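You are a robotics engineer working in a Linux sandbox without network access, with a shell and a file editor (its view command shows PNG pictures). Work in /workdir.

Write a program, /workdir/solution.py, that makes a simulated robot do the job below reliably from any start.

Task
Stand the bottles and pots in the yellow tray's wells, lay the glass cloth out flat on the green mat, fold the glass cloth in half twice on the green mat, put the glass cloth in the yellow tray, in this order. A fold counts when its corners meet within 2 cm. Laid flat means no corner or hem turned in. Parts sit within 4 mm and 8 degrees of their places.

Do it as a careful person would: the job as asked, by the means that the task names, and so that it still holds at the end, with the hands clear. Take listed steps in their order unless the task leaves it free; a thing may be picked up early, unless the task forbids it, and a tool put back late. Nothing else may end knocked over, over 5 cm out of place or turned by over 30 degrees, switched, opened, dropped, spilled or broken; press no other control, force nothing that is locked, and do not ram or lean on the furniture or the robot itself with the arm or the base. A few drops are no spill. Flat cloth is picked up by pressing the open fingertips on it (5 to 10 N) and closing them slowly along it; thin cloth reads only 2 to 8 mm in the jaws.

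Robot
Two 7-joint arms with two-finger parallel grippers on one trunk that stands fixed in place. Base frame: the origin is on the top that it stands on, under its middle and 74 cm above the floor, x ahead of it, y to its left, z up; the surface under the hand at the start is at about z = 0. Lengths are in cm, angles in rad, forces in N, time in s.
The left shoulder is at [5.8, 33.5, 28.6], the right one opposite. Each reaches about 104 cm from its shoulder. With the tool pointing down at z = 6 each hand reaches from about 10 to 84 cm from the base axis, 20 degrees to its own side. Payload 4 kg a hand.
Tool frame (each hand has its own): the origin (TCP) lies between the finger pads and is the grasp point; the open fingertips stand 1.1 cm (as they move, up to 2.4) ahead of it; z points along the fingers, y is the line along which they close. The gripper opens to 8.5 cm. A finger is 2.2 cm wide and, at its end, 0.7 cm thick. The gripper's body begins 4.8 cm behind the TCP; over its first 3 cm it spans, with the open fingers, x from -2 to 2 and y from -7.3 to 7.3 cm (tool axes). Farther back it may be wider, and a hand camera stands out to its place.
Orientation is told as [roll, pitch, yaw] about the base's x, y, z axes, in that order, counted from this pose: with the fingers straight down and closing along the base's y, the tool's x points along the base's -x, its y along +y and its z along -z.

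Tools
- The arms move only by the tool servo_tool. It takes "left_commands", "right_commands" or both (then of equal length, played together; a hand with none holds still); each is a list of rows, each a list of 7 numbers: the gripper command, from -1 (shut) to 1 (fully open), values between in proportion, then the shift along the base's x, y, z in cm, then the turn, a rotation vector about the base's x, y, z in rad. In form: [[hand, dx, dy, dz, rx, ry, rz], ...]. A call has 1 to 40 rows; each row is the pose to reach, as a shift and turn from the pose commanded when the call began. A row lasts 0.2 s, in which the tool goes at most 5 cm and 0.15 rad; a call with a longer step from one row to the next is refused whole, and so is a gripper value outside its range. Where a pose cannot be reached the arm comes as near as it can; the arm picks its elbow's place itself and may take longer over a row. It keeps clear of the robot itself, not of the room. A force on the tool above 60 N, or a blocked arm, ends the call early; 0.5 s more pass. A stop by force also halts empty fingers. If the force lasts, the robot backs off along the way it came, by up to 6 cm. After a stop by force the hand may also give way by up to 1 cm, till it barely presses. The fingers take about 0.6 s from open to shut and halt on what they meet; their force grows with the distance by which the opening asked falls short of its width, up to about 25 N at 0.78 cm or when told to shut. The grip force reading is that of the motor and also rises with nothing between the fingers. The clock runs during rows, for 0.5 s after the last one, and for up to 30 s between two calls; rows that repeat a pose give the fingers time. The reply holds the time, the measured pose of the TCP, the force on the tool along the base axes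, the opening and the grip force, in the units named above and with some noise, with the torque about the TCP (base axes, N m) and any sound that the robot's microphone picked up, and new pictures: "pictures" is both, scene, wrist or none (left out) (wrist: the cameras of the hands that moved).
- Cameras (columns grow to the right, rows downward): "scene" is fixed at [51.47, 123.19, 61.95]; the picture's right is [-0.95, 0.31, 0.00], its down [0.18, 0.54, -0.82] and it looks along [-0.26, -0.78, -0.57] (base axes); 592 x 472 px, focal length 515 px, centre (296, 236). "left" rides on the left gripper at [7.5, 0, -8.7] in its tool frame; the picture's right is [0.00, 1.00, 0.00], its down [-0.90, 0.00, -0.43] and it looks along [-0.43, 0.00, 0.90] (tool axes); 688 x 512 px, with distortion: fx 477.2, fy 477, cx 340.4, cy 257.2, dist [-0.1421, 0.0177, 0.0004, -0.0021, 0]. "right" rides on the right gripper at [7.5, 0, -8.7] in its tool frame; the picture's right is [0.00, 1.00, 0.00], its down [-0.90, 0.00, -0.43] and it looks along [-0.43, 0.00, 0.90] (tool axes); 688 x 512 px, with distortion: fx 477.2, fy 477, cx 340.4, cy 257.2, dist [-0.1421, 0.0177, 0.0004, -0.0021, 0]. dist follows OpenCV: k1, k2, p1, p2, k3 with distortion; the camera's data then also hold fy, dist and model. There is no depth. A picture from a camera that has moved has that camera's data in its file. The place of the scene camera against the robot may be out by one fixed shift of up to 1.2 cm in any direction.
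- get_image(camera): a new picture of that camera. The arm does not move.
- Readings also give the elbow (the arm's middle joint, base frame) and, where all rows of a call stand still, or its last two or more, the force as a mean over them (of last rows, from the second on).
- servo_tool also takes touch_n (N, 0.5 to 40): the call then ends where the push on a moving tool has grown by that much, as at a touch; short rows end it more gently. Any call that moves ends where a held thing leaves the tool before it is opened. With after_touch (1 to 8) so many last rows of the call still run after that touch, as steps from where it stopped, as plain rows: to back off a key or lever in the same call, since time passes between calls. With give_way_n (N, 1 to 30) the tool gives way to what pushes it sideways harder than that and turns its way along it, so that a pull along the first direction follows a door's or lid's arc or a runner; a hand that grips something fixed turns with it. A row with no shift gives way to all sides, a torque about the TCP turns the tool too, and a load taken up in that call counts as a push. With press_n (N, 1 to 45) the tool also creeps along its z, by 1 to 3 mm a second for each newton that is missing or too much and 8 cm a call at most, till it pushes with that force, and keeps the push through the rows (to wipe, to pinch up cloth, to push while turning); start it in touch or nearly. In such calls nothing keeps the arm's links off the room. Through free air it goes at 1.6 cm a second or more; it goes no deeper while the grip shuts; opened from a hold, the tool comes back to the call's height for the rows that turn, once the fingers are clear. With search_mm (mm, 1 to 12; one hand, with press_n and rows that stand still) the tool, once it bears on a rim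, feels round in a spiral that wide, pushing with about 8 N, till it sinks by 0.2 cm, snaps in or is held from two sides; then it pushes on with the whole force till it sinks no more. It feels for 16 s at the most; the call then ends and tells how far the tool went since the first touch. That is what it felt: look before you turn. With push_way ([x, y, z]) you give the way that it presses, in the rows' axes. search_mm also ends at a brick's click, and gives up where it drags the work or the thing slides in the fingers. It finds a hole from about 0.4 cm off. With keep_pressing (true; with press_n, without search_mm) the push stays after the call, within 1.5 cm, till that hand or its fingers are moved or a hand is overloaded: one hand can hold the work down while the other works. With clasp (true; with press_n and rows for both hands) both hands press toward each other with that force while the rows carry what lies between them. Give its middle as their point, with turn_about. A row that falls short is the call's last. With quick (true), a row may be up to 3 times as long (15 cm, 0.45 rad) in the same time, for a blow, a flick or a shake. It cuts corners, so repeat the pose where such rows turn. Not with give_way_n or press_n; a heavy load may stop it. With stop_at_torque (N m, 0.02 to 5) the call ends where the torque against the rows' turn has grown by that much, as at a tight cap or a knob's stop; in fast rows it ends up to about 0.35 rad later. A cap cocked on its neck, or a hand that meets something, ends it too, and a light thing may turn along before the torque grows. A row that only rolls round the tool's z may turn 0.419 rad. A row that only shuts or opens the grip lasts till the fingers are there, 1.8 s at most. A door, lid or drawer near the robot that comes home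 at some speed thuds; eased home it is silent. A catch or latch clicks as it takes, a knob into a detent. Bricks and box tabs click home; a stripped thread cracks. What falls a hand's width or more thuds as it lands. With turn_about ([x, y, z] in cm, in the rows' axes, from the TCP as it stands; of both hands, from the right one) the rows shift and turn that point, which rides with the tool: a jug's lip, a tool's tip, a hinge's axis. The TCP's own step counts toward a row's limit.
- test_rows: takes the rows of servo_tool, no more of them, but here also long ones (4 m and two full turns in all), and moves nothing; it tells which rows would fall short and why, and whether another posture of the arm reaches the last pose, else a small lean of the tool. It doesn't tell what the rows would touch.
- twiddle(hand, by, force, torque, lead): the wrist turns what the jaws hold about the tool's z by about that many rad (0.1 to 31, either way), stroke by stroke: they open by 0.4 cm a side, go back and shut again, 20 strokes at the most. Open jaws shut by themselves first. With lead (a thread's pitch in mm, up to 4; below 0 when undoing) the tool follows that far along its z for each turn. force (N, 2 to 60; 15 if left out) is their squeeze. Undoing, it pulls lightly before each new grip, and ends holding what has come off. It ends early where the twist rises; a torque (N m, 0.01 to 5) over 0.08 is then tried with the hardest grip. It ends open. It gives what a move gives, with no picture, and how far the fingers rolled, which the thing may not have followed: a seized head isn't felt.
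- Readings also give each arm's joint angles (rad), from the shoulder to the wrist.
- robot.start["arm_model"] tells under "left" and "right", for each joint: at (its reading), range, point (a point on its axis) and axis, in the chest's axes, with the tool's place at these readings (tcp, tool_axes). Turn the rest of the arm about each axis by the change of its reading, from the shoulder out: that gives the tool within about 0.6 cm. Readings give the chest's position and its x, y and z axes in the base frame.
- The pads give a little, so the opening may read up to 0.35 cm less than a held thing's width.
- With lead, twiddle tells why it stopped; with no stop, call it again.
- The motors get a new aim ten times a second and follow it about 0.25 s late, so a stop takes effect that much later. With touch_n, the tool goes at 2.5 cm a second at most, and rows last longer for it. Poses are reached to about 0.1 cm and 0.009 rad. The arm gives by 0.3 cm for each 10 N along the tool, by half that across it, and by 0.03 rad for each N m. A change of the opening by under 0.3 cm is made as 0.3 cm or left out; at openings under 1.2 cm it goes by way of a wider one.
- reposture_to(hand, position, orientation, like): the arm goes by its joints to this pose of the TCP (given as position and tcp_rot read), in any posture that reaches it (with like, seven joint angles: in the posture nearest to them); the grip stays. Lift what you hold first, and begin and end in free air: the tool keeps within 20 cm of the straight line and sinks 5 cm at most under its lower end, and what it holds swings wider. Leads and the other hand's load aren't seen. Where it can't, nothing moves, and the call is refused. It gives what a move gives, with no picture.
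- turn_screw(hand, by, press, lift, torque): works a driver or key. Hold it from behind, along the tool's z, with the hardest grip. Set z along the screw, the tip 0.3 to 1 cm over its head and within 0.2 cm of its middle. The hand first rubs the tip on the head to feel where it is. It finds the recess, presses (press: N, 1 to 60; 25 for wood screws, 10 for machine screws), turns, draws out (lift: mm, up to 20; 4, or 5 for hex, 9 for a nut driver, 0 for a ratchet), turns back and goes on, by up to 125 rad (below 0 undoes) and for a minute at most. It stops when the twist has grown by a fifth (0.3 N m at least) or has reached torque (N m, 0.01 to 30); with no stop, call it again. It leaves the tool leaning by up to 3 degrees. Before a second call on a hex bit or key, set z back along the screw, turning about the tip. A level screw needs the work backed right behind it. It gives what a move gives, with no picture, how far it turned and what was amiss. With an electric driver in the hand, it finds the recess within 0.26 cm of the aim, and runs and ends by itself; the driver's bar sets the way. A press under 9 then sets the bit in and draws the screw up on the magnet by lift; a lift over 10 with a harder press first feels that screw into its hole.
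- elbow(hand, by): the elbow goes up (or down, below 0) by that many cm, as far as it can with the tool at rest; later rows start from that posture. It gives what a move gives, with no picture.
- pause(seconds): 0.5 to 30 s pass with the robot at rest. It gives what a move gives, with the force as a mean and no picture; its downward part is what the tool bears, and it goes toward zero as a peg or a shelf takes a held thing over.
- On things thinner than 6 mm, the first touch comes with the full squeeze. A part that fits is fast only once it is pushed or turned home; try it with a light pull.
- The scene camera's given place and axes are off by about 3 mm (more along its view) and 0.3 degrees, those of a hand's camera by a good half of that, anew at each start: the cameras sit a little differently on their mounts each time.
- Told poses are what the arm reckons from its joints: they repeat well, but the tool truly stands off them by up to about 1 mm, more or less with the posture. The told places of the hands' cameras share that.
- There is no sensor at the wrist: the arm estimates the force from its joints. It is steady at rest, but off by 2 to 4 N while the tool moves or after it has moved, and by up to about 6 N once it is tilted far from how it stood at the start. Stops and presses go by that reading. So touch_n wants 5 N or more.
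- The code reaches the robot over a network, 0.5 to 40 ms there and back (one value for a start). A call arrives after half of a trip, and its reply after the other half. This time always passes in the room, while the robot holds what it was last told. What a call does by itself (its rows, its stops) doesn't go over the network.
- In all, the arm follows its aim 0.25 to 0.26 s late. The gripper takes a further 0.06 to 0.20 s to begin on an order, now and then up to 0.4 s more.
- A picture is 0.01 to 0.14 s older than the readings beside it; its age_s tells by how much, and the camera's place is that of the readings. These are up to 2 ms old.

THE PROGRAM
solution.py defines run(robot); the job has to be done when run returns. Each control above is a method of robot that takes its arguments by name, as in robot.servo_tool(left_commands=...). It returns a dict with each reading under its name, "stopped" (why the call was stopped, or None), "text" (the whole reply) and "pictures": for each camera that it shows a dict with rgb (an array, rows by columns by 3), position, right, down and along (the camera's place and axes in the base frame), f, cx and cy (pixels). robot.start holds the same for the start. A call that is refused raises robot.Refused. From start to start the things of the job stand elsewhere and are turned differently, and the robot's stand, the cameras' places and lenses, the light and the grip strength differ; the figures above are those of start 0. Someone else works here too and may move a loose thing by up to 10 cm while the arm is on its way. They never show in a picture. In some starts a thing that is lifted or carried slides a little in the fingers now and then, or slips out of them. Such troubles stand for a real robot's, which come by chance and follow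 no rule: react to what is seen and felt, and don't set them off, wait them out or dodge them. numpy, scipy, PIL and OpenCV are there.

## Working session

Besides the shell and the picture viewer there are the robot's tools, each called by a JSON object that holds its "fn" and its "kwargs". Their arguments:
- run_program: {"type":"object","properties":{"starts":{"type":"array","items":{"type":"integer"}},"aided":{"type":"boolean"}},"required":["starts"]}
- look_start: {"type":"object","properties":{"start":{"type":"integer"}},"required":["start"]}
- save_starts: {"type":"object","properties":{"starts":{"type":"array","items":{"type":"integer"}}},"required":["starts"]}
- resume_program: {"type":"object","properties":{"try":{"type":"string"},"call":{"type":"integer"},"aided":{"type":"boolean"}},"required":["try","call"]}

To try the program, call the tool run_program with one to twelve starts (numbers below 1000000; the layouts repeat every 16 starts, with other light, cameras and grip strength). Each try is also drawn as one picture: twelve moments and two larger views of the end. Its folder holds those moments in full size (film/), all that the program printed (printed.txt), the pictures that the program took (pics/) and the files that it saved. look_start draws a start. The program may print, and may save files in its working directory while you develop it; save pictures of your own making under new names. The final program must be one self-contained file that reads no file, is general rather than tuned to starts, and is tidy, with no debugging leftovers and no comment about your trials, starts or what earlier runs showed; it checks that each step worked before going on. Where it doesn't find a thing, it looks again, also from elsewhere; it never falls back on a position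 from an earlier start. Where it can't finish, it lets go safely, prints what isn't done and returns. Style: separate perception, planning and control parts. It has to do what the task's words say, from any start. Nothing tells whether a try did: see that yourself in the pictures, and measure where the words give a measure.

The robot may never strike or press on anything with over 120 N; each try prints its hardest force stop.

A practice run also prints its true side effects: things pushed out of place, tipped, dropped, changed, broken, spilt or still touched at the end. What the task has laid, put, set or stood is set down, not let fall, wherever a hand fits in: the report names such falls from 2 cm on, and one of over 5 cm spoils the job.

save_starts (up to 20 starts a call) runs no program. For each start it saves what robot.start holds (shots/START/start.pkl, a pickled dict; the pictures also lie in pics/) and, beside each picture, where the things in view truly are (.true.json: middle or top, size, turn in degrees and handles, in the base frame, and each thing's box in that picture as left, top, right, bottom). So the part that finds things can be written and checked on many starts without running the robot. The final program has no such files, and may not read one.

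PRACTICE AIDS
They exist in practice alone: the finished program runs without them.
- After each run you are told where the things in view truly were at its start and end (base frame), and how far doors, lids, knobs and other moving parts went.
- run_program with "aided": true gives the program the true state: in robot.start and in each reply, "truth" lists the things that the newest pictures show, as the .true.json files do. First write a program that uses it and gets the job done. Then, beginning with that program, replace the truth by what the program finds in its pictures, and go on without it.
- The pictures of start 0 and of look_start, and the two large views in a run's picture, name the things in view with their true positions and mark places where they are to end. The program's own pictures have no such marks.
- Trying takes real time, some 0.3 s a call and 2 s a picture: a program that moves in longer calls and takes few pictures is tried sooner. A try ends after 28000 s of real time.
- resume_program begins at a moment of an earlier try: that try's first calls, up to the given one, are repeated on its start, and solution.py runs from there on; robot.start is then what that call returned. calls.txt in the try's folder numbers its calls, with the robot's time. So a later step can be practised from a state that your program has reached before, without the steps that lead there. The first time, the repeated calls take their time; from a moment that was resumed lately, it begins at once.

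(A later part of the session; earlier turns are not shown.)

```bash
cd /workdir; cat src/40_planning* src/60_control*
```

```text
# ======================================================================================
# Planning: the arms, the room, and ways through it
# ======================================================================================

SAFE_HEIGHT = 20.0


def fill_box(low, high, radius):
    """Balls (rows of x, y, z, radius) that fill a box."""
    ticks = [np.linspace(a + radius, b - radius, max(1, int(np.ceil((b - a) / radius)) - 1)) for a, b in zip(low, high)]
    centres = np.stack(np.meshgrid(*ticks), -1).reshape(-1, 3)
    return np.c_[centres, np.full(len(centres), radius)]


def fill_rod(a, b, radius):
    centres = np.linspace(a, b, int(norm(np.subtract(b, a)) / 2.5) + 2)
    return np.c_[centres, np.full(len(centres), radius)]


def placed(balls, pose):
    return np.c_[pose[0] + balls[:, :3] @ pose[1].T, balls[:, 3]]


def gap_between(some, others):
    return (cdist(some[:, :3], others[:, :3]) - some[:, 3:] - others[:, 3]).min()


def finger_balls(opening):
    """The fingers and their links, in the tool frame."""
    inner, tip = opening / 2, fingertip_reach(opening)
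    one = np.vstack([fill_box((-1.15, inner - 0.05, tip - 4.0), (1.15, inner + 0.85, tip + 0.05), 0.45),
                     fill_box((-1.0, inner + 0.2, tip - 4.0), (1.0, inner + 1.6, tip - 1.6), 0.7),
                     fill_box((-1.9, inner - 0.2, tip - 6.4), (1.9, inner + 2.8, tip - 3.9), 0.9)])
    return np.vstack([one, one * [1, -1, 1, 1]])


HAND_BODY = np.vstack([fill_box((-2, -7.3, -9.0), (2, 7.3, -4.8), 1.5),
                       fill_box((3, -2.4, -12.5), (10.2, 2.4, -7.0), 1.5),
                       fill_box((3, -4.8, -20.0), (10.2, 4.8, -14.5), 2.0),
                       fill_box((-7, -2.5, -12.5), (-3, 2.5, -8.0), 1.5),
                       fill_rod((0, 0, -11.5), (0, 0, -31.0), 4.7)])


def hand_balls(pose, opening):
    return placed(np.vstack([finger_balls(opening), HAND_BODY]), pose)


class Arm:
    """The kinematics of one arm."""

    def __init__(self, start, hand):
        model = start['arm_model'][hand]
        chest, origin = np.array(start['chest axes'], float).T, np.array(start['chest position'], float)
        self.low, self.high = np.array(model['range']).T + [[0.03], [-0.03]]
        self.points = np.array(model['point']) @ chest.T + origin
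        self.pivots = np.array([unit(a) for a in model['axis']]) @ chest.T
        self.tool = (chest @ model['tcp'] + origin, nearest_rotation(chest @ np.array(model['tool_axes']).T))
        self.tool, self.points, self.pivots = self.forward(-np.array(model['at']))
        self.base = self.points[0, :2]

    def forward(self, joints):
        """The tool's pose, and a point on each joint's axis with that axis."""
        axes, shift = np.eye(3), np.zeros(3)
        points, pivots = np.zeros((7, 3)), np.zeros((7, 3))
        for i, step in enumerate(Rotation.from_rotvec(self.pivots * np.asarray(joints)[:, None]).as_matrix()):
            points[i], pivots[i] = axes @ self.points[i] + shift, axes @ self.pivots[i]
            axes = axes @ step
            shift = points[i] - axes @ self.points[i]
        return (axes @ self.tool[0] + shift, axes @ self.tool[1]), points, pivots

    def follow(self, pose, joints):
        """The joints near the given ones that reach the pose, or None."""
        joints = np.array(joints, float)
        for _ in range(15):
            (position, axes), points, pivots = self.forward(joints)
            error = np.r_[(pose[0] - position) / 30, turn_between(axes, pose[1])]
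            if norm(error) < 2e-3:
                return joints
            jacobian = np.vstack([np.cross(pivots, position - points).T / 30, pivots.T]) * [1, 1, 0.3, 1, 1, 1, 1]
            step = jacobian.T @ np.linalg.solve(jacobian @ jacobian.T + 1e-3 * np.eye(6), error)
            step[2] *= 0.3
            joints = np.clip(joints + step * min(1, 0.4 / np.abs(step).max()), self.low, self.high)
        return None

    def posture(self, pose):
        """The joints that reach the pose with the elbow at its highest, or None."""
        upper, lower = norm(self.points[3] - self.points[1]), norm(self.points[5] - self.points[3])
        span = pose[0] - pose[1][:, 2] * norm(self.tool[0] - self.points[5]) - at(self.base, self.points[1, 2])
        bend = (span @ span - upper ** 2 - lower ** 2) / (2 * upper * lower)
        if not np.cos(self.high[3]) < bend < 0.97:
            return None
        elbow = np.arccos(bend)
        shoulder = np.arctan2(norm(span[:2]), span[2]) - np.arctan2(lower * np.sin(elbow), upper + lower * bend)
        joints = np.array([heading(span) * np.sign(self.pivots[0, 2]), shoulder, 0, elbow, 0, 0, 0])
        (_, axes), _, pivots = self.forward(joints)
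        wrist = nearest_rotation(np.column_stack([np.cross(pivots[5], pivots[4]), pivots[5], pivots[4]]))
        a, b, c = Rotation.from_matrix(wrist.T @ pose[1] @ axes.T @ wrist).as_euler('ZYZ')
        if abs(a) > np.pi / 2:
            a, b, c = wrap(a + np.pi), -b, wrap(c + np.pi)
        joints[4:] = a, b, c * np.sign(pivots[6] @ pivots[4])
        if np.any(joints < self.low) or np.any(joints > self.high):
            return None
        return self.follow(pose, joints)

    def column_balls(self):
        return fill_rod(at(self.base, 1.0), at(self.base, self.points[1, 2]), 4.9)

    def link_balls(self, joints):
        points = self.forward(joints)[1]
        return np.vstack([fill_rod(points[1], points[3], 5.6), fill_rod(points[3], points[5], 5.2)])

    def balls(self, joints, opening):
        return np.vstack([self.link_balls(joints), hand_balls(self.forward(joints)[0], opening)])


class Room:
    """What is known of the bench and the things on it, as room to keep clear of."""

    def __init__(self, arms):
        self.arms = arms
        self.mat = None
        self.bench_edge = None
        self.board_votes = np.zeros(len(BOARD_PLACES))
        self.tray = None
        self.cloth = None
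        self.standing = {}   # container: (x, y, z) of its foot

    def surface(self, xy):
        return MAT_TOP if np.abs(self.mat.to_local(xy)).max() < MAT_SIDE / 2 else 0.0

    def well_foot(self, kind):
        return at(self.tray.to_base(kind.well_at), TRAY_FLOOR)

    def fixed_distance(self, p):
        """Distance from the camera pole between the arms, and from the wall and the instruction
        board behind the mat."""
        pole = segment_distance(p, (0, 0, 8), (-13, 0, 75)) - 2.2
        foot = np.maximum(segment_distance(p[..., :2], (-0.5, 0), (-10, 0)) - 5.8, p[..., 2] - 11)
        if self.mat is None:
            return np.minimum(pole, foot)
        local, z = self.mat.to_local(p), p[..., 2]
        ahead, aside = np.moveaxis(BOARD_PLACES[np.argmax(self.board_votes)].to_local(local), -1, 0)
        board = np.maximum.reduce([(ahead - 0.5) * np.sin(BOARD_SLOPE) + z * np.cos(BOARD_SLOPE),
                                   np.abs(aside) - BOARD_WIDTH / 2 - 1, z - BOARD_HEIGHT])
        return np.minimum.reduce([pole, foot, board, local[..., 0] + 48.5])

    def on_bench(self, xy):
        free = self.fixed_distance(np.concatenate([xy, np.zeros_like(xy[..., :1])], -1)) > 0
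        if self.tray is not None:
            free &= box_distance(self.tray.to_local(xy), TRAY_SIZE / 2) > 0
        return free & (xy[..., 0] < self.bench_edge)

    def cloth_ground(self, xy):
        ahead, aside = np.moveaxis(self.mat.to_local(xy), -1, 0)
        return (xy[..., 0] < self.bench_edge - 0.3) & (ahead > -MAT_SIDE / 2) & (aside < 47) & (norm(xy) > 7)

    def clearance(self, balls, skip=None):
        p, gaps = balls[:, :3], []
        if self.tray is not None:
            local = self.tray.to_local(p)
            gaps.append(np.maximum(box_distance(np.c_[local, p[:, 2]], np.r_[TRAY_SIZE / 2, TRAY_TOP - 0.6]),
                                   -box_distance(local - RECESS_AT, RECESS_SIDE / 2)))
        for kind, foot in self.standing.items():
            if kind is not skip:
                off = norm(p[:, :2] - foot[:2])
                for radius, top in ((kind.radius, kind.shoulder + 0.4), (kind.cap_radius, kind.height)):
                    gaps.append(box_distance(np.c_[off, p[:, 2] - foot[2]], (radius, top)))
        return float((np.minimum.reduce(gaps + [self.fixed_distance(p)]) - balls[:, 3]).min())

    def hand_clearance(self, pose, opening, skip=None):
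        """The gap between a hand and the room, the arms' columns included."""
        balls = hand_balls(pose, opening)
        columns = [(segment_distance(balls[:, :3], at(arm.base), at(arm.base, arm.points[1, 2])) - balls[:, 3]).min() - 6.0
                   for arm in self.arms.values()]
        return min(self.clearance(balls, skip), *columns)

    def swing_is_clear(self, hand, start, end, other_arm):
        """Whether the straight way between two postures keeps well off everything."""
        for joints in np.linspace(start, end, 3 + int(np.abs(end - start).max() / 0.15))[1:-1]:
            balls = self.arms[hand].balls(joints, OPEN)
            if self.clearance(balls) < 1.5 or (balls[:, 2] - balls[:, 3]).min() < 9 or gap_between(balls, other_arm) < 0:
                return False
        return True

    def postures_along(self, hand, poses, joints):
        """The joints at each pose in turn, or None where the arm cannot follow with its links clear."""
        arm, postures = self.arms[hand], []
        for pose in poses:
            joints = None if joints is None else arm.follow(pose, joints)
            if joints is None or abs(joints[2]) > 1.0 or self.clearance(arm.link_balls(joints)) < 2:
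                return None
            postures.append(joints)
        return postures

    def can_follow(self, hand, poses):
        return self.postures_along(hand, poses, self.arms[hand].posture(poses[0])) is not None

    def arms_apart(self, postures, opening):
        return gap_between(*(self.arms[hand].balls(postures[hand], opening) for hand in HANDS))


def between(start, end, step=3.0, step_turn=0.25):
    """Poses along the straight way from one pose to another, the first left out."""
    count = max(1, int(np.ceil(max(norm(end[0] - start[0]) / step, norm(turn_between(start[1], end[1])) / step_turn))))
    return [blend(start, end, share) for share in np.arange(1, count + 1) / count]


def through(poses):
    """Poses close together along the straight ways through the given ones."""
    return poses[:1] + [pose for leg in zip(poses, poses[1:]) for pose in between(*leg, 5.0)]


def raised(pose, by):
    return pose[0] + by * UP, pose[1]


def shifted(pose, by):
    return pose[0] + at(by), pose[1]


def backed(pose, by):
    return pose[0] - by * pose[1][:, 2], pose[1]


def at_safe_height(pose):
    return raised(pose, max(0.0, SAFE_HEIGHT - pose[0][2]))


def wrist_twist(arm, xy, yaw):
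    """A hand's yaw, counted from the middle of the wrist's range at that place."""
    return wrap(yaw - heading(xy - arm.base) - np.pi)


# ======================================================================================
# Planning: bottles and pots
# ======================================================================================

Hold = namedtuple('Hold', 'yaw lean')


def holding_pose(kind, foot, hold):
    """The tool's pose when it holds a container that stands at foot."""
    axes = hand_axes(hold.yaw, hold.lean)
    ahead = fingertip_reach(kind.grip_width) - 1.25 + 0.9 * abs(np.sin(hold.lean))
    return foot + kind.grip_height * UP - ahead * axes[:, 2], axes


def best_hold(room, hand, kind, foot, lean, opening, enough):
    """The roomiest hold with that lean on a container at foot, with its cost, or None."""
    arm, found = room.arms[hand], []
    for yaw in room.tray.yaw + np.arange(24) * np.pi / 12:
        twist, pose = abs(wrist_twist(arm, foot[:2], yaw)), holding_pose(kind, foot, Hold(yaw, lean))
        if twist < 2.5 and arm.posture(pose) is not None:
            gap = min(room.hand_clearance(backed(pose, by), opening, kind) for by in (0, 2, 5, 11))
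            if gap > 0.13 * enough:
                found.append((2 * max(0, enough - gap) + 0.3 * twist, Hold(yaw, lean)))
    for cost, hold in sorted(found):
        pose = holding_pose(kind, foot, hold)
        over = backed(pose, 11)
        if room.can_follow(hand, between(at_safe_height(over), over) + between(over, raised(pose, -0.5))):
            return cost, hold
    return None


def plan_put(room, hand, kind, goal, lean):
    return best_hold(room, hand, kind, goal, lean, kind.grip_width + 1.2, 0.8)


def plan_holds(room, hand, kind, foot, goal):
    """How to take a container, and how to hold it at its goal: (take, put, opening) or None."""
    plans = []
    for lean in (0.0, -0.25, 0.25, -0.45, 0.45, -0.6, -0.8):
        put = plan_put(room, hand, kind, goal, lean)
        for spare in (3.0, 1.6):
            opening = min(OPEN, kind.grip_width + spare)
            take = put and best_hold(room, hand, kind, foot, lean, opening, 2.0)
            if take and plan_carry(room, hand, kind, foot, take[1], goal + 4 * UP, put[1]):
                plans.append((take[0] + put[0] + 4 * abs(lean) + 0.3 * (3 - spare), take[1], put[1], opening))
                if take[0] < 0.8:
                    break
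        if plans and min(plans)[0] < 1.3 + 4 * abs(lean):
            break
    return min(plans)[1:] if plans else None


def plan_carry(room, hand, kind, start, take, end, put):
    """Poses that take an upright container round the arm's column from start to end (its foot),
    no higher than the things on the way ask for."""
    arm = room.arms[hand]
    (near, far), angles = [norm(p[:2] - arm.base) for p in (start, end)], [heading(p[:2] - arm.base) for p in (start, end)]
    twists = wrist_twist(arm, start[:2], take.yaw), wrist_twist(arm, end[:2], put.yaw)
    count = int(max(abs(angles[1] - angles[0]) * 35 + abs(far - near), 14 * abs(twists[1] - twists[0])) / 2.5) + 3
    for bulge in (0, 6, 12, 20):
        spots, holds, heights = [], [], []
        for s in np.linspace(0, 1, count):
            angle = angles[0] + s * (angles[1] - angles[0])
            spots.append(arm.base + direction(angle) * (near + s * (far - near) + bulge * np.sin(np.pi * s) ** 0.7))
            holds.append(Hold(angle + np.pi + twists[0] + s * (twists[1] - twists[0]), take.lean))
            for z in np.arange(1.5, 16):
                foot = at(spots[-1], z)
                load = np.c_[np.linspace(foot, foot + kind.height * UP, 4) + kind.radius * UP, np.full(4, kind.radius)]
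                load[0] = (*(foot + 0.6 * kind.radius * UP), 1.2 * kind.radius)
                over_cloth = room.cloth is not None and z < 7.5 and room.cloth.distance(spots[-1]) < 3 + kind.radius
                if not over_cloth and room.clearance(load, kind) > 0.4 and \
                        room.hand_clearance(holding_pose(kind, foot, holds[-1]), kind.grip_width, kind) > 1.0:
                    break
            heights.append(z)
        heights = [max(h - 1.5 * max(0, abs(i - k) - 1) for k, h in enumerate(heights)) for i in range(count)]
        heights[-1] = max(heights[-1], end[2])
        poses = [holding_pose(kind, at(xy, z), hold) for xy, z, hold in zip(spots, heights, holds)]
        if room.can_follow(hand, poses):
            return poses
    return None


# ======================================================================================
# Control
# ======================================================================================

ROW_TIME = 0.2


def grip_command(opening):
    return float(np.clip(2 * opening / OPEN - 1, -1, 1))


class Rig:
    """The robot: moves in absolute poses, and pictures with the robot's own parts masked."""

    def __init__(self, robot):
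        self.robot, self.state = robot, robot.start
        self.arms = {hand: Arm(robot.start, hand) for hand in HANDS}
        self.room = Room(self.arms)
        self.aim = {hand: self.pose(hand) for hand in HANDS}
        self.asked = {hand: 0.0 if self.opening(hand) < 1 else self.opening(hand) for hand in HANDS}
        self.mount_error = {hand: np.zeros(6) for hand in HANDS}
        self.mat_colour = dict.fromkeys(HANDS, USUAL_MAT_COLOUR)

    def pose(self, hand):
        axes = Rotation.from_euler('xyz', self.state[hand + '_tcp_rot']).as_matrix() @ FINGERS_DOWN
        return np.array(self.state[hand + '_position'], float), axes

    def joints(self, hand):
        return np.array(self.state[hand + '_joint angles'], float)

    def opening(self, hand):
        return float(self.state[hand + '_opening'])

    def look(self, hand, target=None):
        """A picture in which the robot is masked, but for the parts that lie beyond the target."""
        view = View(self.robot.get_image(camera=hand)['pictures'][hand], self.mount_error[hand])
        view.hide(placed(finger_balls(self.opening(hand)) + [0, 0, 0, 0.2], self.pose(hand)))
        for name, arm in self.arms.items():
            view.hide(arm.column_balls(), np.inf if target is None else norm(target - view.eye))
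            view.hide(arm.link_balls(self.joints(name)) if name == hand else arm.balls(self.joints(name), self.opening(name)))
        green = view.green_colour()
        if green is not None:
            self.mat_colour[hand] = green
        view.balance(self.mat_colour[hand])
        return view

    def send(self, rows, **options):
        """One call: rows is {hand: [(pose, opening), ...]}. Tells whether it ran to its end."""
        commands = {hand + '_commands': [[grip_command(opening), *map(float, pose[0] - self.aim[hand][0]),
                                          *map(float, turn_between(self.aim[hand][1], pose[1]))]
                                         for pose, opening in steps] for hand, steps in rows.items()}
        try:
            self.state = self.robot.servo_tool(**commands, **options)
        except self.robot.Refused as why:
            raise Trouble(f'a move was refused ({why})')
        arrived = not self.state['stopped']
        for hand, steps in rows.items():
            goal, self.asked[hand] = steps[-1]
            position, axes = self.pose(hand)
            miss = norm(position - goal[0])
            if 'press_n' not in options and (miss > 0.8 or norm(turn_between(axes, goal[1])) > 0.06):
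                arrived = False
            self.aim[hand] = goal if arrived and miss < 0.15 else (position, axes)
        return arrived

    def play(self, rows, **options):
        """Any number of rows, in as many calls as they need."""
        while len(next(iter(rows.values()))):
            count = min(40, *[sum(np.cumprod([norm(turn_between(self.aim[hand][1], pose[1])) < 2.6 for pose, _ in steps]))
                              for hand, steps in rows.items()])
            if not self.send({hand: steps[:count] for hand, steps in rows.items()}, **options):
                return False
            rows = {hand: steps[count:] for hand, steps in rows.items()}
        return True

    def try_move(self, paths, speed=20.0, opening=None, **options):
        """Moves each hand through its poses, all hands in step. Tells whether they arrived."""
        rows, now = {hand: [] for hand in paths}, dict(self.aim)
        for goals in zip(*paths.values()):
            legs = {hand: (now[hand], goal) for hand, goal in zip(paths, goals)}
            count = max(len(between(*leg, speed * ROW_TIME, 0.13)) for leg in legs.values())
            for hand, (start, goal) in legs.items():
                rows[hand] += [(blend(start, goal, share), self.asked[hand] if opening is None else opening)
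                               for share in np.arange(1, count + 1) / count]
                now[hand] = goal
        return self.play(rows, **options)

    def move(self, paths, speed=20.0, opening=None, **options):
        if not self.try_move(paths, speed, opening, **options):
            raise Trouble(f'a hand did not get there ({self.state["stopped"] or "out of reach"})')

    def shift(self, hands, by, speed=20.0, opening=None):
        self.move({hand: [(self.aim[hand][0] + by, self.aim[hand][1])] for hand in hands}, speed, opening)

    def fingers(self, hands, openings, **options):
        """Takes the fingers through the openings, one to a row, with the hands at rest."""
        return self.send({hand: [(self.aim[hand], opening) for opening in openings] for hand in hands}, **options)

    def ease(self, goals, opening):
        """Takes the hands to their nearby goals and the fingers to the opening, in step."""
        shares = np.r_[np.linspace(0, 1, 9)[1:], 1, 1]
        return self.send({hand: [(blend(self.aim[hand], goal, s), (1 - s) * self.asked[hand] + s * opening) for s in shares]
                          for hand, goal in goals.items()})

    def rise(self, hand, opening=None):
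        if self.aim[hand][0][2] < SAFE_HEIGHT - 1:
            self.try_move({hand: [at_safe_height(self.aim[hand])]}, opening=opening)

    def roll(self, hand, by):
        position, axes = self.aim[hand]
        steps = np.linspace(0, by, 2 + int(abs(by) / 0.38))[1:]
        self.play({hand: [((position, axes @ turn(UP, step)), self.asked[hand]) for step in steps]})

    def swing_is_clear(self, hand, start, end):
        other = HANDS[hand == HANDS[0]]
        return self.room.swing_is_clear(hand, start, end, self.arms[other].balls(self.joints(other), self.opening(other)))

    def way_is_clear(self, hand, pose):
        joints = self.arms[hand].posture(at_safe_height(pose))
        return joints is not None and self.swing_is_clear(hand, self.joints(hand), joints)

    def reposture(self, hand, joints):
        """One leg of a swing; by plain rows where the robot finds no way of its own."""
        arm, now = self.arms[hand], self.joints(hand)
        position, axes = arm.forward(joints)[0]
        angles = Rotation.from_matrix(axes @ FINGERS_DOWN).as_euler('xyz')
        try:
            self.state = self.robot.reposture_to(hand=hand, position=position.tolist(), orientation=angles.tolist(), like=joints.tolist())
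            self.aim[hand] = self.pose(hand)
        except self.robot.Refused:
            if self.swing_is_clear(hand, now, joints):
                self.try_move({hand: [arm.forward(step)[0] for step in np.linspace(now, joints, 9)[1:]]})
        if norm(self.aim[hand][0] - position) > 1:
            raise Trouble(f'the {hand} arm found no way')

    def swing(self, hand, joints):
        """Goes straight to a posture, in legs that keep the tool near a straight line."""
        arm, now = self.arms[hand], self.joints(hand)
        rolled = np.r_[now[:6], joints[6]]
        if abs(joints[6] - now[6]) > 1 and self.swing_is_clear(hand, now, rolled) and self.swing_is_clear(hand, rolled, joints):
            self.roll(hand, (joints[6] - now[6]) * np.sign(arm.pivots[6] @ arm.tool[1][:, 2]))
        for step in np.linspace(self.joints(hand), joints, 2 + int(np.abs(joints - now)[:6].max() / 1.2))[1:]:
            self.reposture(hand, step)

    def travel(self, hand, pose, opening=OPEN, joints=None):
        """Takes a hand up, over by its joints, and down to the pose. With no opening it keeps its grip."""
        high = at_safe_height(pose)
        joints = self.arms[hand].posture(high) if joints is None else joints
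        if joints is None:
            raise Trouble(f'the {hand} arm cannot reach {np.round(pose[0])}')
        self.rise(hand)
        if not self.swing_is_clear(hand, self.joints(hand), joints):
            for end in (self.joints(hand), joints):
                self.swing(hand, np.r_[0.6 * end[0], 0.25, 0, 1.4, 0, 1.2, end[6]])
        self.swing(hand, joints)
        if pose[0][2] < high[0][2] or (opening is not None and abs(self.opening(hand) - opening) > 0.3):
            self.move({hand: [pose]}, opening=opening)
```

```bash
cd /workdir; cat src/70_job_containers*; cat dev/harness.py
```

```text
# ======================================================================================
# The job: looking round
# ======================================================================================

class Scout:
    """Finds the things on the bench with the left hand's camera, and keeps the room up to date."""

    def __init__(self, rig):
        self.rig, self.room = rig, rig.room
        self.packed = set()

    def overview(self, xy, height=52.0, slant=0.4, opening=OPEN):
        """A picture of the bench round xy."""
        arm = self.rig.arms['left']
        poses = [camera_over(np.asarray(xy, float), height - lower, np.pi + aside, slant + steeper)
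                 for lower in (0, 6, 12) for steeper in (0, -0.15, 0.15, -0.3) for aside in (0, 0.5, -0.5)]
        for pose in poses:
            joints = arm.posture(pose)
            if joints is not None and self.room.clearance(arm.balls(joints, OPEN)) > 4:
                self.rig.travel('left', pose, opening)
                return self.rig.look('left')
        raise Trouble(f'no view of {np.round(xy)}')

    def park(self, hand):
        """Takes a hand out to its own side; the other one goes first if it bars the way."""
        rig, other = self.rig, HANDS[hand == HANDS[0]]
        poses = {name: (at(rig.arms[name].base + out, 30), hand_axes(np.pi)) for name, out in zip(HANDS, ([34, 22], [32, -12]))}
        if norm(rig.aim[hand][0] - poses[hand][0]) > 1:
            rig.rise(hand)
            rig.rise(other)
            if not rig.way_is_clear(hand, poses[hand]) and rig.way_is_clear(other, poses[other]):
                rig.travel(other, poses[other])
            rig.travel(hand, poses[hand])

    def find_the_mat(self):
        base = self.rig.arms['left'].base
        for offset in ((20, 5), (20, 25), (20, -15), (30, 5)):
            view = self.overview(base + offset, 58, 0.3)
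            self.room.mat = find_mat(view)
            if self.room.mat is not None:
                self.room.bench_edge = find_bench_edge(view, self.room.mat)
                self.room.board_votes += board_votes(view, self.room.mat)
                return
        raise Trouble('the green mat is not to be seen')

    def search_spots(self, first):
        """Places to look at: the one nearest to the likely place, then all along the bench."""
        spots = [(-5, 32), (-10, -34), (-2, 0), (-13, 38), (-14, -26), (5, 42), (3, -45), (-20, -42), (-20, 28)]
        return sorted(self.room.mat.to_base(spots), key=lambda spot: norm(spot - first))

    def survey(self, xy, opening=OPEN):
        """Takes over what an overview shows; gives the names of the things found."""
        view, room, found = self.overview(xy, opening=opening), self.room, set()
        room.board_votes += board_votes(view, room.mat)
        room.cloth = find_cloth(view, room.cloth_ground, xy) or room.cloth
        tray = find_tray(view)
        if tray is not None:
            room.tray = tray
            found.add('tray')
        for kind in CONTAINERS:
            xy = None if kind in self.packed else find_standing(view, kind, room.on_bench, room.cloth)
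            if xy is not None:
                room.standing[kind] = at(xy, room.surface(xy))
                found.add(kind.name)
            elif kind in self.packed:
                room.standing[kind] = room.well_foot(kind)
        return found

    def find_the_tray(self, opening=OPEN):
        guess = self.room.tray.origin if self.room.tray else self.room.mat.to_base((-5, 32))
        if not any('tray' in self.survey(spot, opening) for spot in self.search_spots(guess)):
            raise Trouble('the yellow tray is not to be seen')

    def check_wells(self):
        """Looks down into the tray, and takes over which containers stand in their wells."""
        self.find_the_tray()
        tray = self.room.tray
        view = self.overview(tray.to_base((CONTAINERS[0].well_at[0], 0)), 36, 0.2)
        caps = {kind: find_cap(view, kind, self.room.well_foot(kind)[:2], TRAY_FLOOR) for kind in CONTAINERS}
        self.packed = {kind for kind, xy in caps.items() if xy is not None and norm(xy - self.room.well_foot(kind)[:2]) < 0.7}

    def find_container(self, kind):
        guess = self.room.standing.pop(kind, at(self.room.mat.to_base((-10, -34))))[:2]
        if not any(kind.name in self.survey(spot) for spot in self.search_spots(guess)):
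            raise Trouble(f'the {kind.name} is not to be seen')

    def bare_spots(self, near, opening=OPEN):
        spots = find_bare_spots(self.overview(near, opening=opening), near, self.room.on_bench)
        return [at(spot, self.room.surface(spot)) for spot in spots]

    def look_round(self):
        self.park('right')
        self.find_the_mat()
        self.calibrate()
        return True

    def calibrate(self):
        """Finds how the left camera sits on its mount, from three views of the wells."""
        self.find_the_tray()
        tray = self.room.tray
        middle = tray.to_base((CONTAINERS[0].well_at[0], 0))
        views = [self.overview(middle - [3, 0], 58, 0.28)]
        for yaw in (tray.yaw + np.pi, tray.yaw):
            self.rig.travel('left', (at(middle + 2.5 * direction(yaw), 13.0), hand_axes(yaw)))
            views.append(self.rig.look('left'))
        result = mount_error_from(views, tray)
        if result is None:
            raise Trouble('the wells did not show clearly')
        self.rig.mount_error['left'] = self.rig.mount_error['left'] + result[0]
        self.room.tray = result[1]


# ======================================================================================
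# The job: bottles and pots
# ======================================================================================

class Packer:
    """Stands the containers in their wells."""

    def __init__(self, scout):
        self.scout, self.rig, self.room = scout, scout.rig, scout.room
        self.attempts = dict.fromkeys(CONTAINERS, 0)
        self.tray_in_doubt = False
        self.taken = None   # the hand, the container and the hold, from the grip until it is let go

    def holds(self, hand, kind):
        return abs(self.rig.opening(hand) - kind.grip_width + 0.15) < 0.5

    def check_hold(self, hand, kind):
        if not self.holds(hand, kind):
            raise Trouble(f'the {kind.name} is not in the hand')

    def take(self, hand, kind, hold, opening):
        rig, foot = self.rig, self.room.standing[kind]
        rig.travel(hand, backed(holding_pose(kind, foot, hold), 11.0), opening)
        for back in (kind.height - kind.grip_height + 2.6 + kind.radius * abs(np.sin(hold.lean)), 0.0):
            xy = find_cap(rig.look(hand, foot + kind.height * UP), kind, foot[:2], foot[2])
            if xy is None:
                raise Trouble(f'the {kind.name} is no longer where it stood')
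            foot = self.room.standing[kind] = at(xy, foot[2])
            pose = backed(holding_pose(kind, foot, hold), back)
            rig.move({hand: [backed(pose, (pose[0] - rig.aim[hand][0]) @ pose[1][:, 2])]})
            rig.move({hand: [pose]}, speed=10, **({} if back else {'touch_n': 10}))
        rig.fingers([hand], [kind.grip_width + 0.6, kind.grip_width - 1.2, kind.grip_width - 1.2])
        self.taken = hand, kind, hold
        self.check_hold(hand, kind)

    def carry(self, hand, kind, take, end, put):
        way = plan_carry(self.room, hand, kind, self.room.standing[kind], take, end, put)
        if way is None:
            self.rig.travel(hand, holding_pose(kind, end, put), None)
        else:
            self.rig.move({hand: way[:1]}, speed=10)
            self.rig.move({hand: way[1:]}, speed=15)
        self.check_hold(hand, kind)

    def let_go(self, hand, kind, foot):
        self.rig.fingers([hand], [kind.grip_width + 1.2] * 2)
        self.room.standing[kind], self.taken = foot, None
        self.rig.move({hand: [backed(self.rig.aim[hand], kind.height - kind.grip_height + 6)]}, speed=12)

    def set_down(self, hand, kind, foot, put):
        self.rig.try_move({hand: [raised(holding_pose(kind, foot, put), -0.1)]}, speed=4, touch_n=5)
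        self.let_go(hand, kind, foot)

    def lookout(self, kind, put):
        """Where to hold a container so that the camera sees its well beside it."""
        return at(self.room.well_foot(kind)[:2] + direction(put.yaw) * (kind.radius + 1.0), TRAY_TOP + 2.5)

    def insert(self, kind, put):
        """Looks at the well and lowers the held container into it; feels for it if it meets the rim."""
        rig, self.tray_in_doubt = self.rig, True
        expected = self.room.well_foot(kind)[:2]
        xy = find_well(rig.look('left'), kind, expected)
        if xy is None:
            raise Trouble(f'the well of the {kind.name} is no longer where it was')
        well, depth = at(xy, TRAY_FLOOR), TRAY_TOP - TRAY_FLOOR
        seated = holding_pose(kind, well, put)
        rig.move({'left': [(at(seated[0], rig.aim['left'][0][2]), seated[1]), raised(seated, depth + 1.5)]}, speed=10)
        rig.try_move({'left': [raised(seated, -0.1)]}, speed=2.5, touch_n=6)
        on_rim = rig.pose('left')[0][2] > seated[0][2] + 0.6 * depth
        if on_rim:
            rig.fingers(['left'], [rig.asked['left']] * 3, press_n=8, search_mm=4, push_way=[0, 0, -1])
        self.check_hold('left', kind)
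        if rig.pose('left')[0][2] > seated[0][2] + 0.6 * depth:
            raise Trouble(f'the {kind.name} did not find its well')
        self.let_go('left', kind, well)
        self.tray_in_doubt = on_rim or norm(xy - expected) > 0.4

    def put_aside(self, hand, kind, hold):
        """Stands a held container on a bare spot, or else on what is right under it."""
        rig = self.rig
        try:
            rig.rise(hand)
            for spot in self.scout.bare_spots(self.room.mat.to_base((10, 8 if hand == 'left' else -25)), None)[:12]:
                put = plan_put(self.room, hand, kind, spot, hold.lean)
                if put is not None:
                    rig.travel(hand, raised(holding_pose(kind, spot, put[1]), 3), None)
                    return self.set_down(hand, kind, spot, put[1])
        except Trouble as trouble:
            print(trouble)
        position, axes = rig.aim[hand]
        rig.try_move({hand: [(at(position, kind.grip_height), axes)]}, speed=4, touch_n=5)
        self.let_go(hand, kind, at(position))

    def recover(self):
        """Leaves both hands empty and lifted."""
        taken, self.taken = self.taken, None
        if taken and self.holds(*taken[:2]):
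            self.put_aside(*taken)
        elif taken:
            self.rig.fingers(taken[:1], [taken[1].grip_width + 1.2] * 2)
        for hand in HANDS:
            if self.rig.aim[hand][0][2] < 12:
                self.rig.try_move({hand: [backed(self.rig.aim[hand], 6)]}, speed=10)
            self.rig.rise(hand)

    def bring_out(self, kind):
        """Moves a container out of a tight place, with whichever hand gets at it."""
        foot = self.room.standing[kind]
        spots = self.scout.bare_spots(self.room.mat.to_base((5, -18 if foot[1] < self.room.mat.origin[1] else 12)))
        spots = [spot for spot in spots if 24 < norm(spot[:2] - self.rig.arms['left'].base) < 60]
        for hand in HANDS[::-1]:
            for spot in [spot for spot in spots if norm(spot[:2] - self.rig.arms[hand].base) < 68][:2]:
                plan = plan_holds(self.room, hand, kind, foot, spot)
                if plan is not None:
                    take, put, opening = plan
                    if hand == 'right':
                        self.scout.park('left')
                    self.take(hand, kind, take, opening)
                    self.carry(hand, kind, take, spot + 2 * UP, put)
                    self.set_down(hand, kind, spot, put)
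                    return self.scout.park('right')
        raise Trouble(f'no room to take the {kind.name}')

    def advance(self):
        """Works on the next container that is not in its well. Tells whether all are seen to be in."""
        if len(self.scout.packed) == len(CONTAINERS):
            self.scout.check_wells()
            return len(self.scout.packed) == len(CONTAINERS)
        kind = min((kind for kind in CONTAINERS if kind not in self.scout.packed), key=self.attempts.get)
        self.attempts[kind] += 1
        self.pack(kind)
        return False

    def pack(self, kind):
        """Stands a container in its well, or first brings it out of a place where that cannot be done."""
        room = self.room
        if self.tray_in_doubt:
            self.scout.find_the_tray()
        self.scout.find_container(kind)
        plan = plan_holds(room, 'left', kind, room.standing[kind], room.well_foot(kind))
        if plan is None:
            return self.bring_out(kind)
        take, put, opening = plan
        self.take('left', kind, take, opening)
        self.carry('left', kind, take, self.lookout(kind, put), put)
        del room.standing[kind]
        self.insert(kind, put)
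        self.scout.packed.add(kind)



# ---------------------------------------------------------------- development harness
import builtins as _bi, time as _time, traceback as _tb, pickle as _pk
np.set_printoptions(precision=2, suppress=True, linewidth=200)
_LOG = open('log.txt', 'a'); _T0 = _time.time(); _S = {'t': 0, 'n': 0, 'truth': {}, 'k': 0}
def log(*a):
    _bi.print('[%3d %.0f/%.0f]' % (_S['n'], _S['t'], _time.time() - _T0), *a, file=_LOG, flush=True)
_ARM = {'left': {'at': [-0.42132, 0.4482, 0.39008, 1.32279, -0.16773, 1.40237, -2.33717], 'range': [[-3.05433, 3.05433], [-2.19911, 2.19911], [-3.05433, 3.05433], [0.03491, 2.53073], [-3.05433, 3.05433], [-2.04204, 2.04204], [-3.05433, 3.05433]], 'point': [[6.0, 33.0, -12.83], [5.78, 33.49, 0.0], [13.84, 37.8, 18.96], [22.6, 41.08, 37.82], [37.29, 55.44, 34.23], [44.55, 62.95, 32.46], [44.56, 62.94, 15.71]], 'axis': [[0.0, 0.0, -1.0], [-0.409, 0.9125, 0.0], [0.3954, 0.1772, 0.9012], [-0.6909, 0.7039, 0.1648], [0.6837, 0.7103, -0.1672], [-0.7204, 0.6935, 0.0002], [0.0001, 0.0004, -1.0]], 'slides': [False, False, False, False, False, False, False], 'tcp': [44.56, 62.95, 1.51], 'tool_axes': [[-1.0, 0.0001, -0.0001], [0.0001, 1.0, 0.0004], [0.0001, 0.0004, -1.0]]}, 'right': {'at': [0.8861, 0.40108, 0.05637, 1.23325, -0.02129, 1.50639, 2.30872], 'range': [[-3.05433, 3.05433], [-2.19911, 2.19911], [-3.05433, 3.05433], [0.03491, 2.53073], [-3.05433, 3.05433], [-2.04204, 2.04204], [-3.05433, 3.05433]], 'point': [[6.0, -33.0, -12.83], [6.42, -33.34, 0.0], [12.11, -27.38, 19.37], [16.83, -20.59, 38.73], [30.35, -4.77, 37.4], [37.45, 3.06, 36.73], [37.47, 3.08, 19.99]], 'axis': [[0.0, 0.0, 1.0], [-0.7746, 0.6325, 0.0], [-0.2469, -0.3024, -0.9206], [-0.7405, 0.6717, -0.022], [-0.6715, -0.7383, 0.063], [-0.7398, 0.6728, -0.0008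], [-0.0016, -0.0005, 1.0]], 'slides': [False, False, False, False, False, False, False], 'tcp': [37.49, 3.09, 5.78], 'tool_axes': [[-1.0, 0.0002, -0.0016], [0.0002, 1.0, 0.0005], [0.0016, 0.0005, -1.0]]}}
class Spy:
    def __init__(self, robot):
        self.r = robot; self.start = robot.start; self.Refused = robot.Refused
        self.note(robot.start)
        _S['key'] = round(truth('hardener bottle').get('centre', [0, 0])[1] * 10)
        self.resumed = robot.start.get('time', 0) > 1
        if 'arm_model' not in self.start: self.start = dict(self.start, arm_model=_ARM)
    def note(self, r):
        _S['t'] = r.get('time', _S['t'])
        if 'left_joint angles' in r: _S['joints'] = r['left_joint angles'], r['right_joint angles']
        if isinstance(r.get('truth'), list):
            for t in r['truth']:
                _S['truth'][t['name'] + ('_top' if 'top' in t else '')] = t
    def __getattr__(self, name):
        def call(**kw):
            try:
                r = getattr(self.r, name)(**kw)
            except self.r.Refused as e:
                log('REFUSED', name, e, kw if name != 'servo_tool' else '', _S.get('joints')); raise
            if name != 'test_rows': _S['n'] += 1
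            self.note(r)
            extra = [l for l in r['text'].split('\n') if any(w in l for w in ('reach', 'sound', 'heard', 'left the', 'search', 'felt', 'slid', 'slip'))]
            if r.get('stopped') or extra:
                log('  .', name, str(r.get('stopped'))[:95], ' | '.join(extra)[:200], r.get('left_position'), r.get('right_position'))
            return r
        return call
def truth(name):
    return _S['truth'].get(name, {})
def _short(v):
    if isinstance(v, Container): return v.name
    if isinstance(v, Frame): return 'F(%s %.3f)' % (v.origin, v.yaw)
    if isinstance(v, View): return 'view'
    if callable(v): return 'f'
    if isinstance(v, Cloth): return 'cloth'
    if isinstance(v, np.ndarray): return str(v) if v.size < 9 else 'arr'
    if isinstance(v, (float, np.floating)): return '%.2f' % v
    if isinstance(v, (tuple, list, set)): return '(' + ', '.join(_short(x) for x in list(v)[:6]) + ')'
    if isinstance(v, dict): return '{' + ', '.join('%s: %s' % (_short(k), _short(x)) for k, x in v.items()) + '}'
    return str(v)[:100]
def trace(owner, name, skip=0, after=None):
    f = owner[name] if isinstance(owner, dict) else getattr(owner, name)
    def g(*a, **k):
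        try:
            r = f(*a, **k)
        except Trouble as e:
            log(name, 'TROUBLE', e); raise
        log(name, _short(a[skip:]), '->', _short(r), after(a, r) if after else '')
        return r
    if isinstance(owner, dict): owner[name] = g
    else: setattr(owner, name, g)
_look = Rig.look
def _spy_look(self, hand, target=None):
    v = _look(self, hand, target)
    _S['k'] += 1; v.k = _S['k']
    ok, clear = cv2.imencode('.png', v.clear)
    ok, rgb = cv2.imencode('.png', v.rgb)
    _pk.dump(dict(rgb=rgb, clear=clear, axes=v.axes, eye=v.eye, focal=v.focal, centre=v.centre, dist=v.dist, mat_colour=self.mat_colour[hand], n=_S['n'], hand=hand,
                  truth=dict(_S['truth']), poses={h: self.pose(h) for h in HANDS}, openings={h: self.opening(h) for h in HANDS}, mat=self.room.mat and (self.room.mat.origin, self.room.mat.yaw), edge=self.room.bench_edge), open('v%03d.pkl' % v.k, 'wb'))
    return v
Rig.look = _spy_look
G = globals()
for n in ('find_mat', 'find_tray', 'mount_error_from'): trace(G, n, 1)
trace(G, 'plan_holds', 1)
for n in ('take', 'insert', 'put_aside', 'bring_out'):
    trace(Packer, n, 1, lambda a, r: (a[0].rig.opening('left'), a[0].rig.pose('left')[0], [(truth(k.name).get('centre'), truth(k.name).get('tilt')) for k in a if isinstance(k, Container)]))
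def cloth_truth():
    t = truth('glass cloth'); return (t.get('lies_open'), t.get('own_corners'))
trace(Folder, 'look_at_cloth', 1, lambda a, r: ('v%d' % _S['k'], int(r.area), len(r.corners), _short(tuple(r.as_rectangle(a[0].room.bench_edge))[:2] + tuple(r.as_rectangle(a[0].room.bench_edge))[3:]), cloth_truth()))
trace(Folder, 'look_closely', 3, lambda a, r: 'v%d' % _S['k'])
_plan_lay = plan_lay
def plan_lay(room, pickup, goals, descent):
    t = _time.time(); r = _plan_lay(room, pickup, goals, descent)
    log('PICKUP', pickup.name.replace(' ', '_'), bool(r), [g[0].xy for g in pickup.grips], r and _short(r[1]), '%.1fs' % (_time.time() - t))
    return r
def snap(rig, hand, tag):
    rig.look(hand)
    log('SNAP', 'v%d' % _S['k'], tag, rig.opening(hand), rig.pose(hand)[0], cloth_truth())
_perform = Folder.perform
def _spy_perform(self, plan, *a, **k):
    if plan: log('PERFORM', {h: (_short(p.grip.xy), _short(p.hold), _short(p.poses[-1][0]), _short(p.poses[-1][1][:2, 2])) for h, p in plan[0].items()})
    return _perform(self, plan, *a, **k)
Folder.perform = _spy_perform
_pinch = Folder.pinch
def _spy_pinch(self, parts):
    try: return _pinch(self, parts)
    finally:
        log('PINCH', [self.rig.opening(h) for h in parts])
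        if SNAPS:
            for h in parts: snap(self.rig, h, 'pinched-' + h[0])
Folder.pinch = _spy_pinch
_unpinch = Folder.unpinch
def _spy_unpinch(self, parts):
    if SNAPS:
        for h in parts: snap(self.rig, h, 'landed-' + h[0])
    _unpinch(self, parts)
Folder.unpinch = _spy_unpinch
_persist = persist
def print(*a): log('TROUBLE' if 'done' not in str(a[0]) else 'NOTE', *a)
def persist(step, recover, tries):
    if step.__qualname__.startswith('Folder'): log('BEGUN'); tries = CLOTH_TRIES
    return _persist(step, recover, tries)
CLOTH_TRIES = 40
_run = run
def run(robot):
    try: _run(Spy(robot))
    except Exception: log(_tb.format_exc())
trace(Scout, 'check_wells', 1, lambda a, r: (len(a[0].packed), [(truth(k.name).get('centre'), truth(k.name).get('tilt')) for k in CONTAINERS]))
def resumed(robot, mat, mount=(0, 0, 0)):
    spy = Spy(robot); scout = Scout(Rig(spy)); room = scout.room
    room.mat = Frame(np.array(mat, float), 0); room.bench_edge = mat[0] + 24; room.tray = Frame(np.array(mat) + [5, 34.5], 0)
    room.board_votes[[i for i, p in enumerate(BOARD_PLACES) if abs(p.origin[0] + 26.1) < .3 and p.origin[1] == 2 and p.yaw == 0][0]] = 1
    scout.packed = set(CONTAINERS)
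    for k in CONTAINERS: room.standing[k] = room.well_foot(k)
    scout.rig.mount_error['left'] = np.r_[mount, 0, 0, 0][:6]
    log('BEGUN')
    return scout

def gaps():
    c = np.array(truth('glass cloth').get('own_corners', np.zeros((4, 3))))
    return np.sort(cdist(c, c)[np.triu_indices(4, 1)]), c[:, 2]
_let_go = Folder.let_go
def _spy_let_go(self, hands):
    _let_go(self, hands)
    if SNAPS:
        for h in hands: snap(self.rig, h, 'risen-' + h[0])
Folder.let_go = _spy_let_go
SNAPS = False
trace(Folder, 'folds_seen', 9, lambda a, r: 'gaps %s z %s' % gaps())

_iron = Folder.iron
def _spy_iron(self, parts):
    log('IRON', {h: (_short(p.grip.xy), _short(p.hold)) for h, p in parts.items()}); _iron(self, parts)
Folder.iron = _spy_iron
import os as _os, re as _re
_m = _re.search(r'start(\d+)', _os.getcwd()); START = int(_m.group(1)) if _m else -1

_slide = Folder.slide
def _spy_slide(self, parts):
    if parts: log('SLIDE', {h: (_short(p.grip.xy), _short(p.hold), _short(p.poses[-1][0])) for h, p in parts.items()})
    _slide(self, parts)
Folder.slide = _spy_slide
_ease = Rig.ease
def _spy_ease(self, goals, opening):
    def pics(tag):
        for h in goals: state(self, tag + '-' + h[0], h)
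    if SNAPS: pics('before%.0f' % opening)
    r = _ease(self, goals, opening); log('EASE', opening, [self.opening(h) for h in goals])
    if SNAPS: pics('after%.0f' % opening)
    return r
Rig.ease = _spy_ease
```

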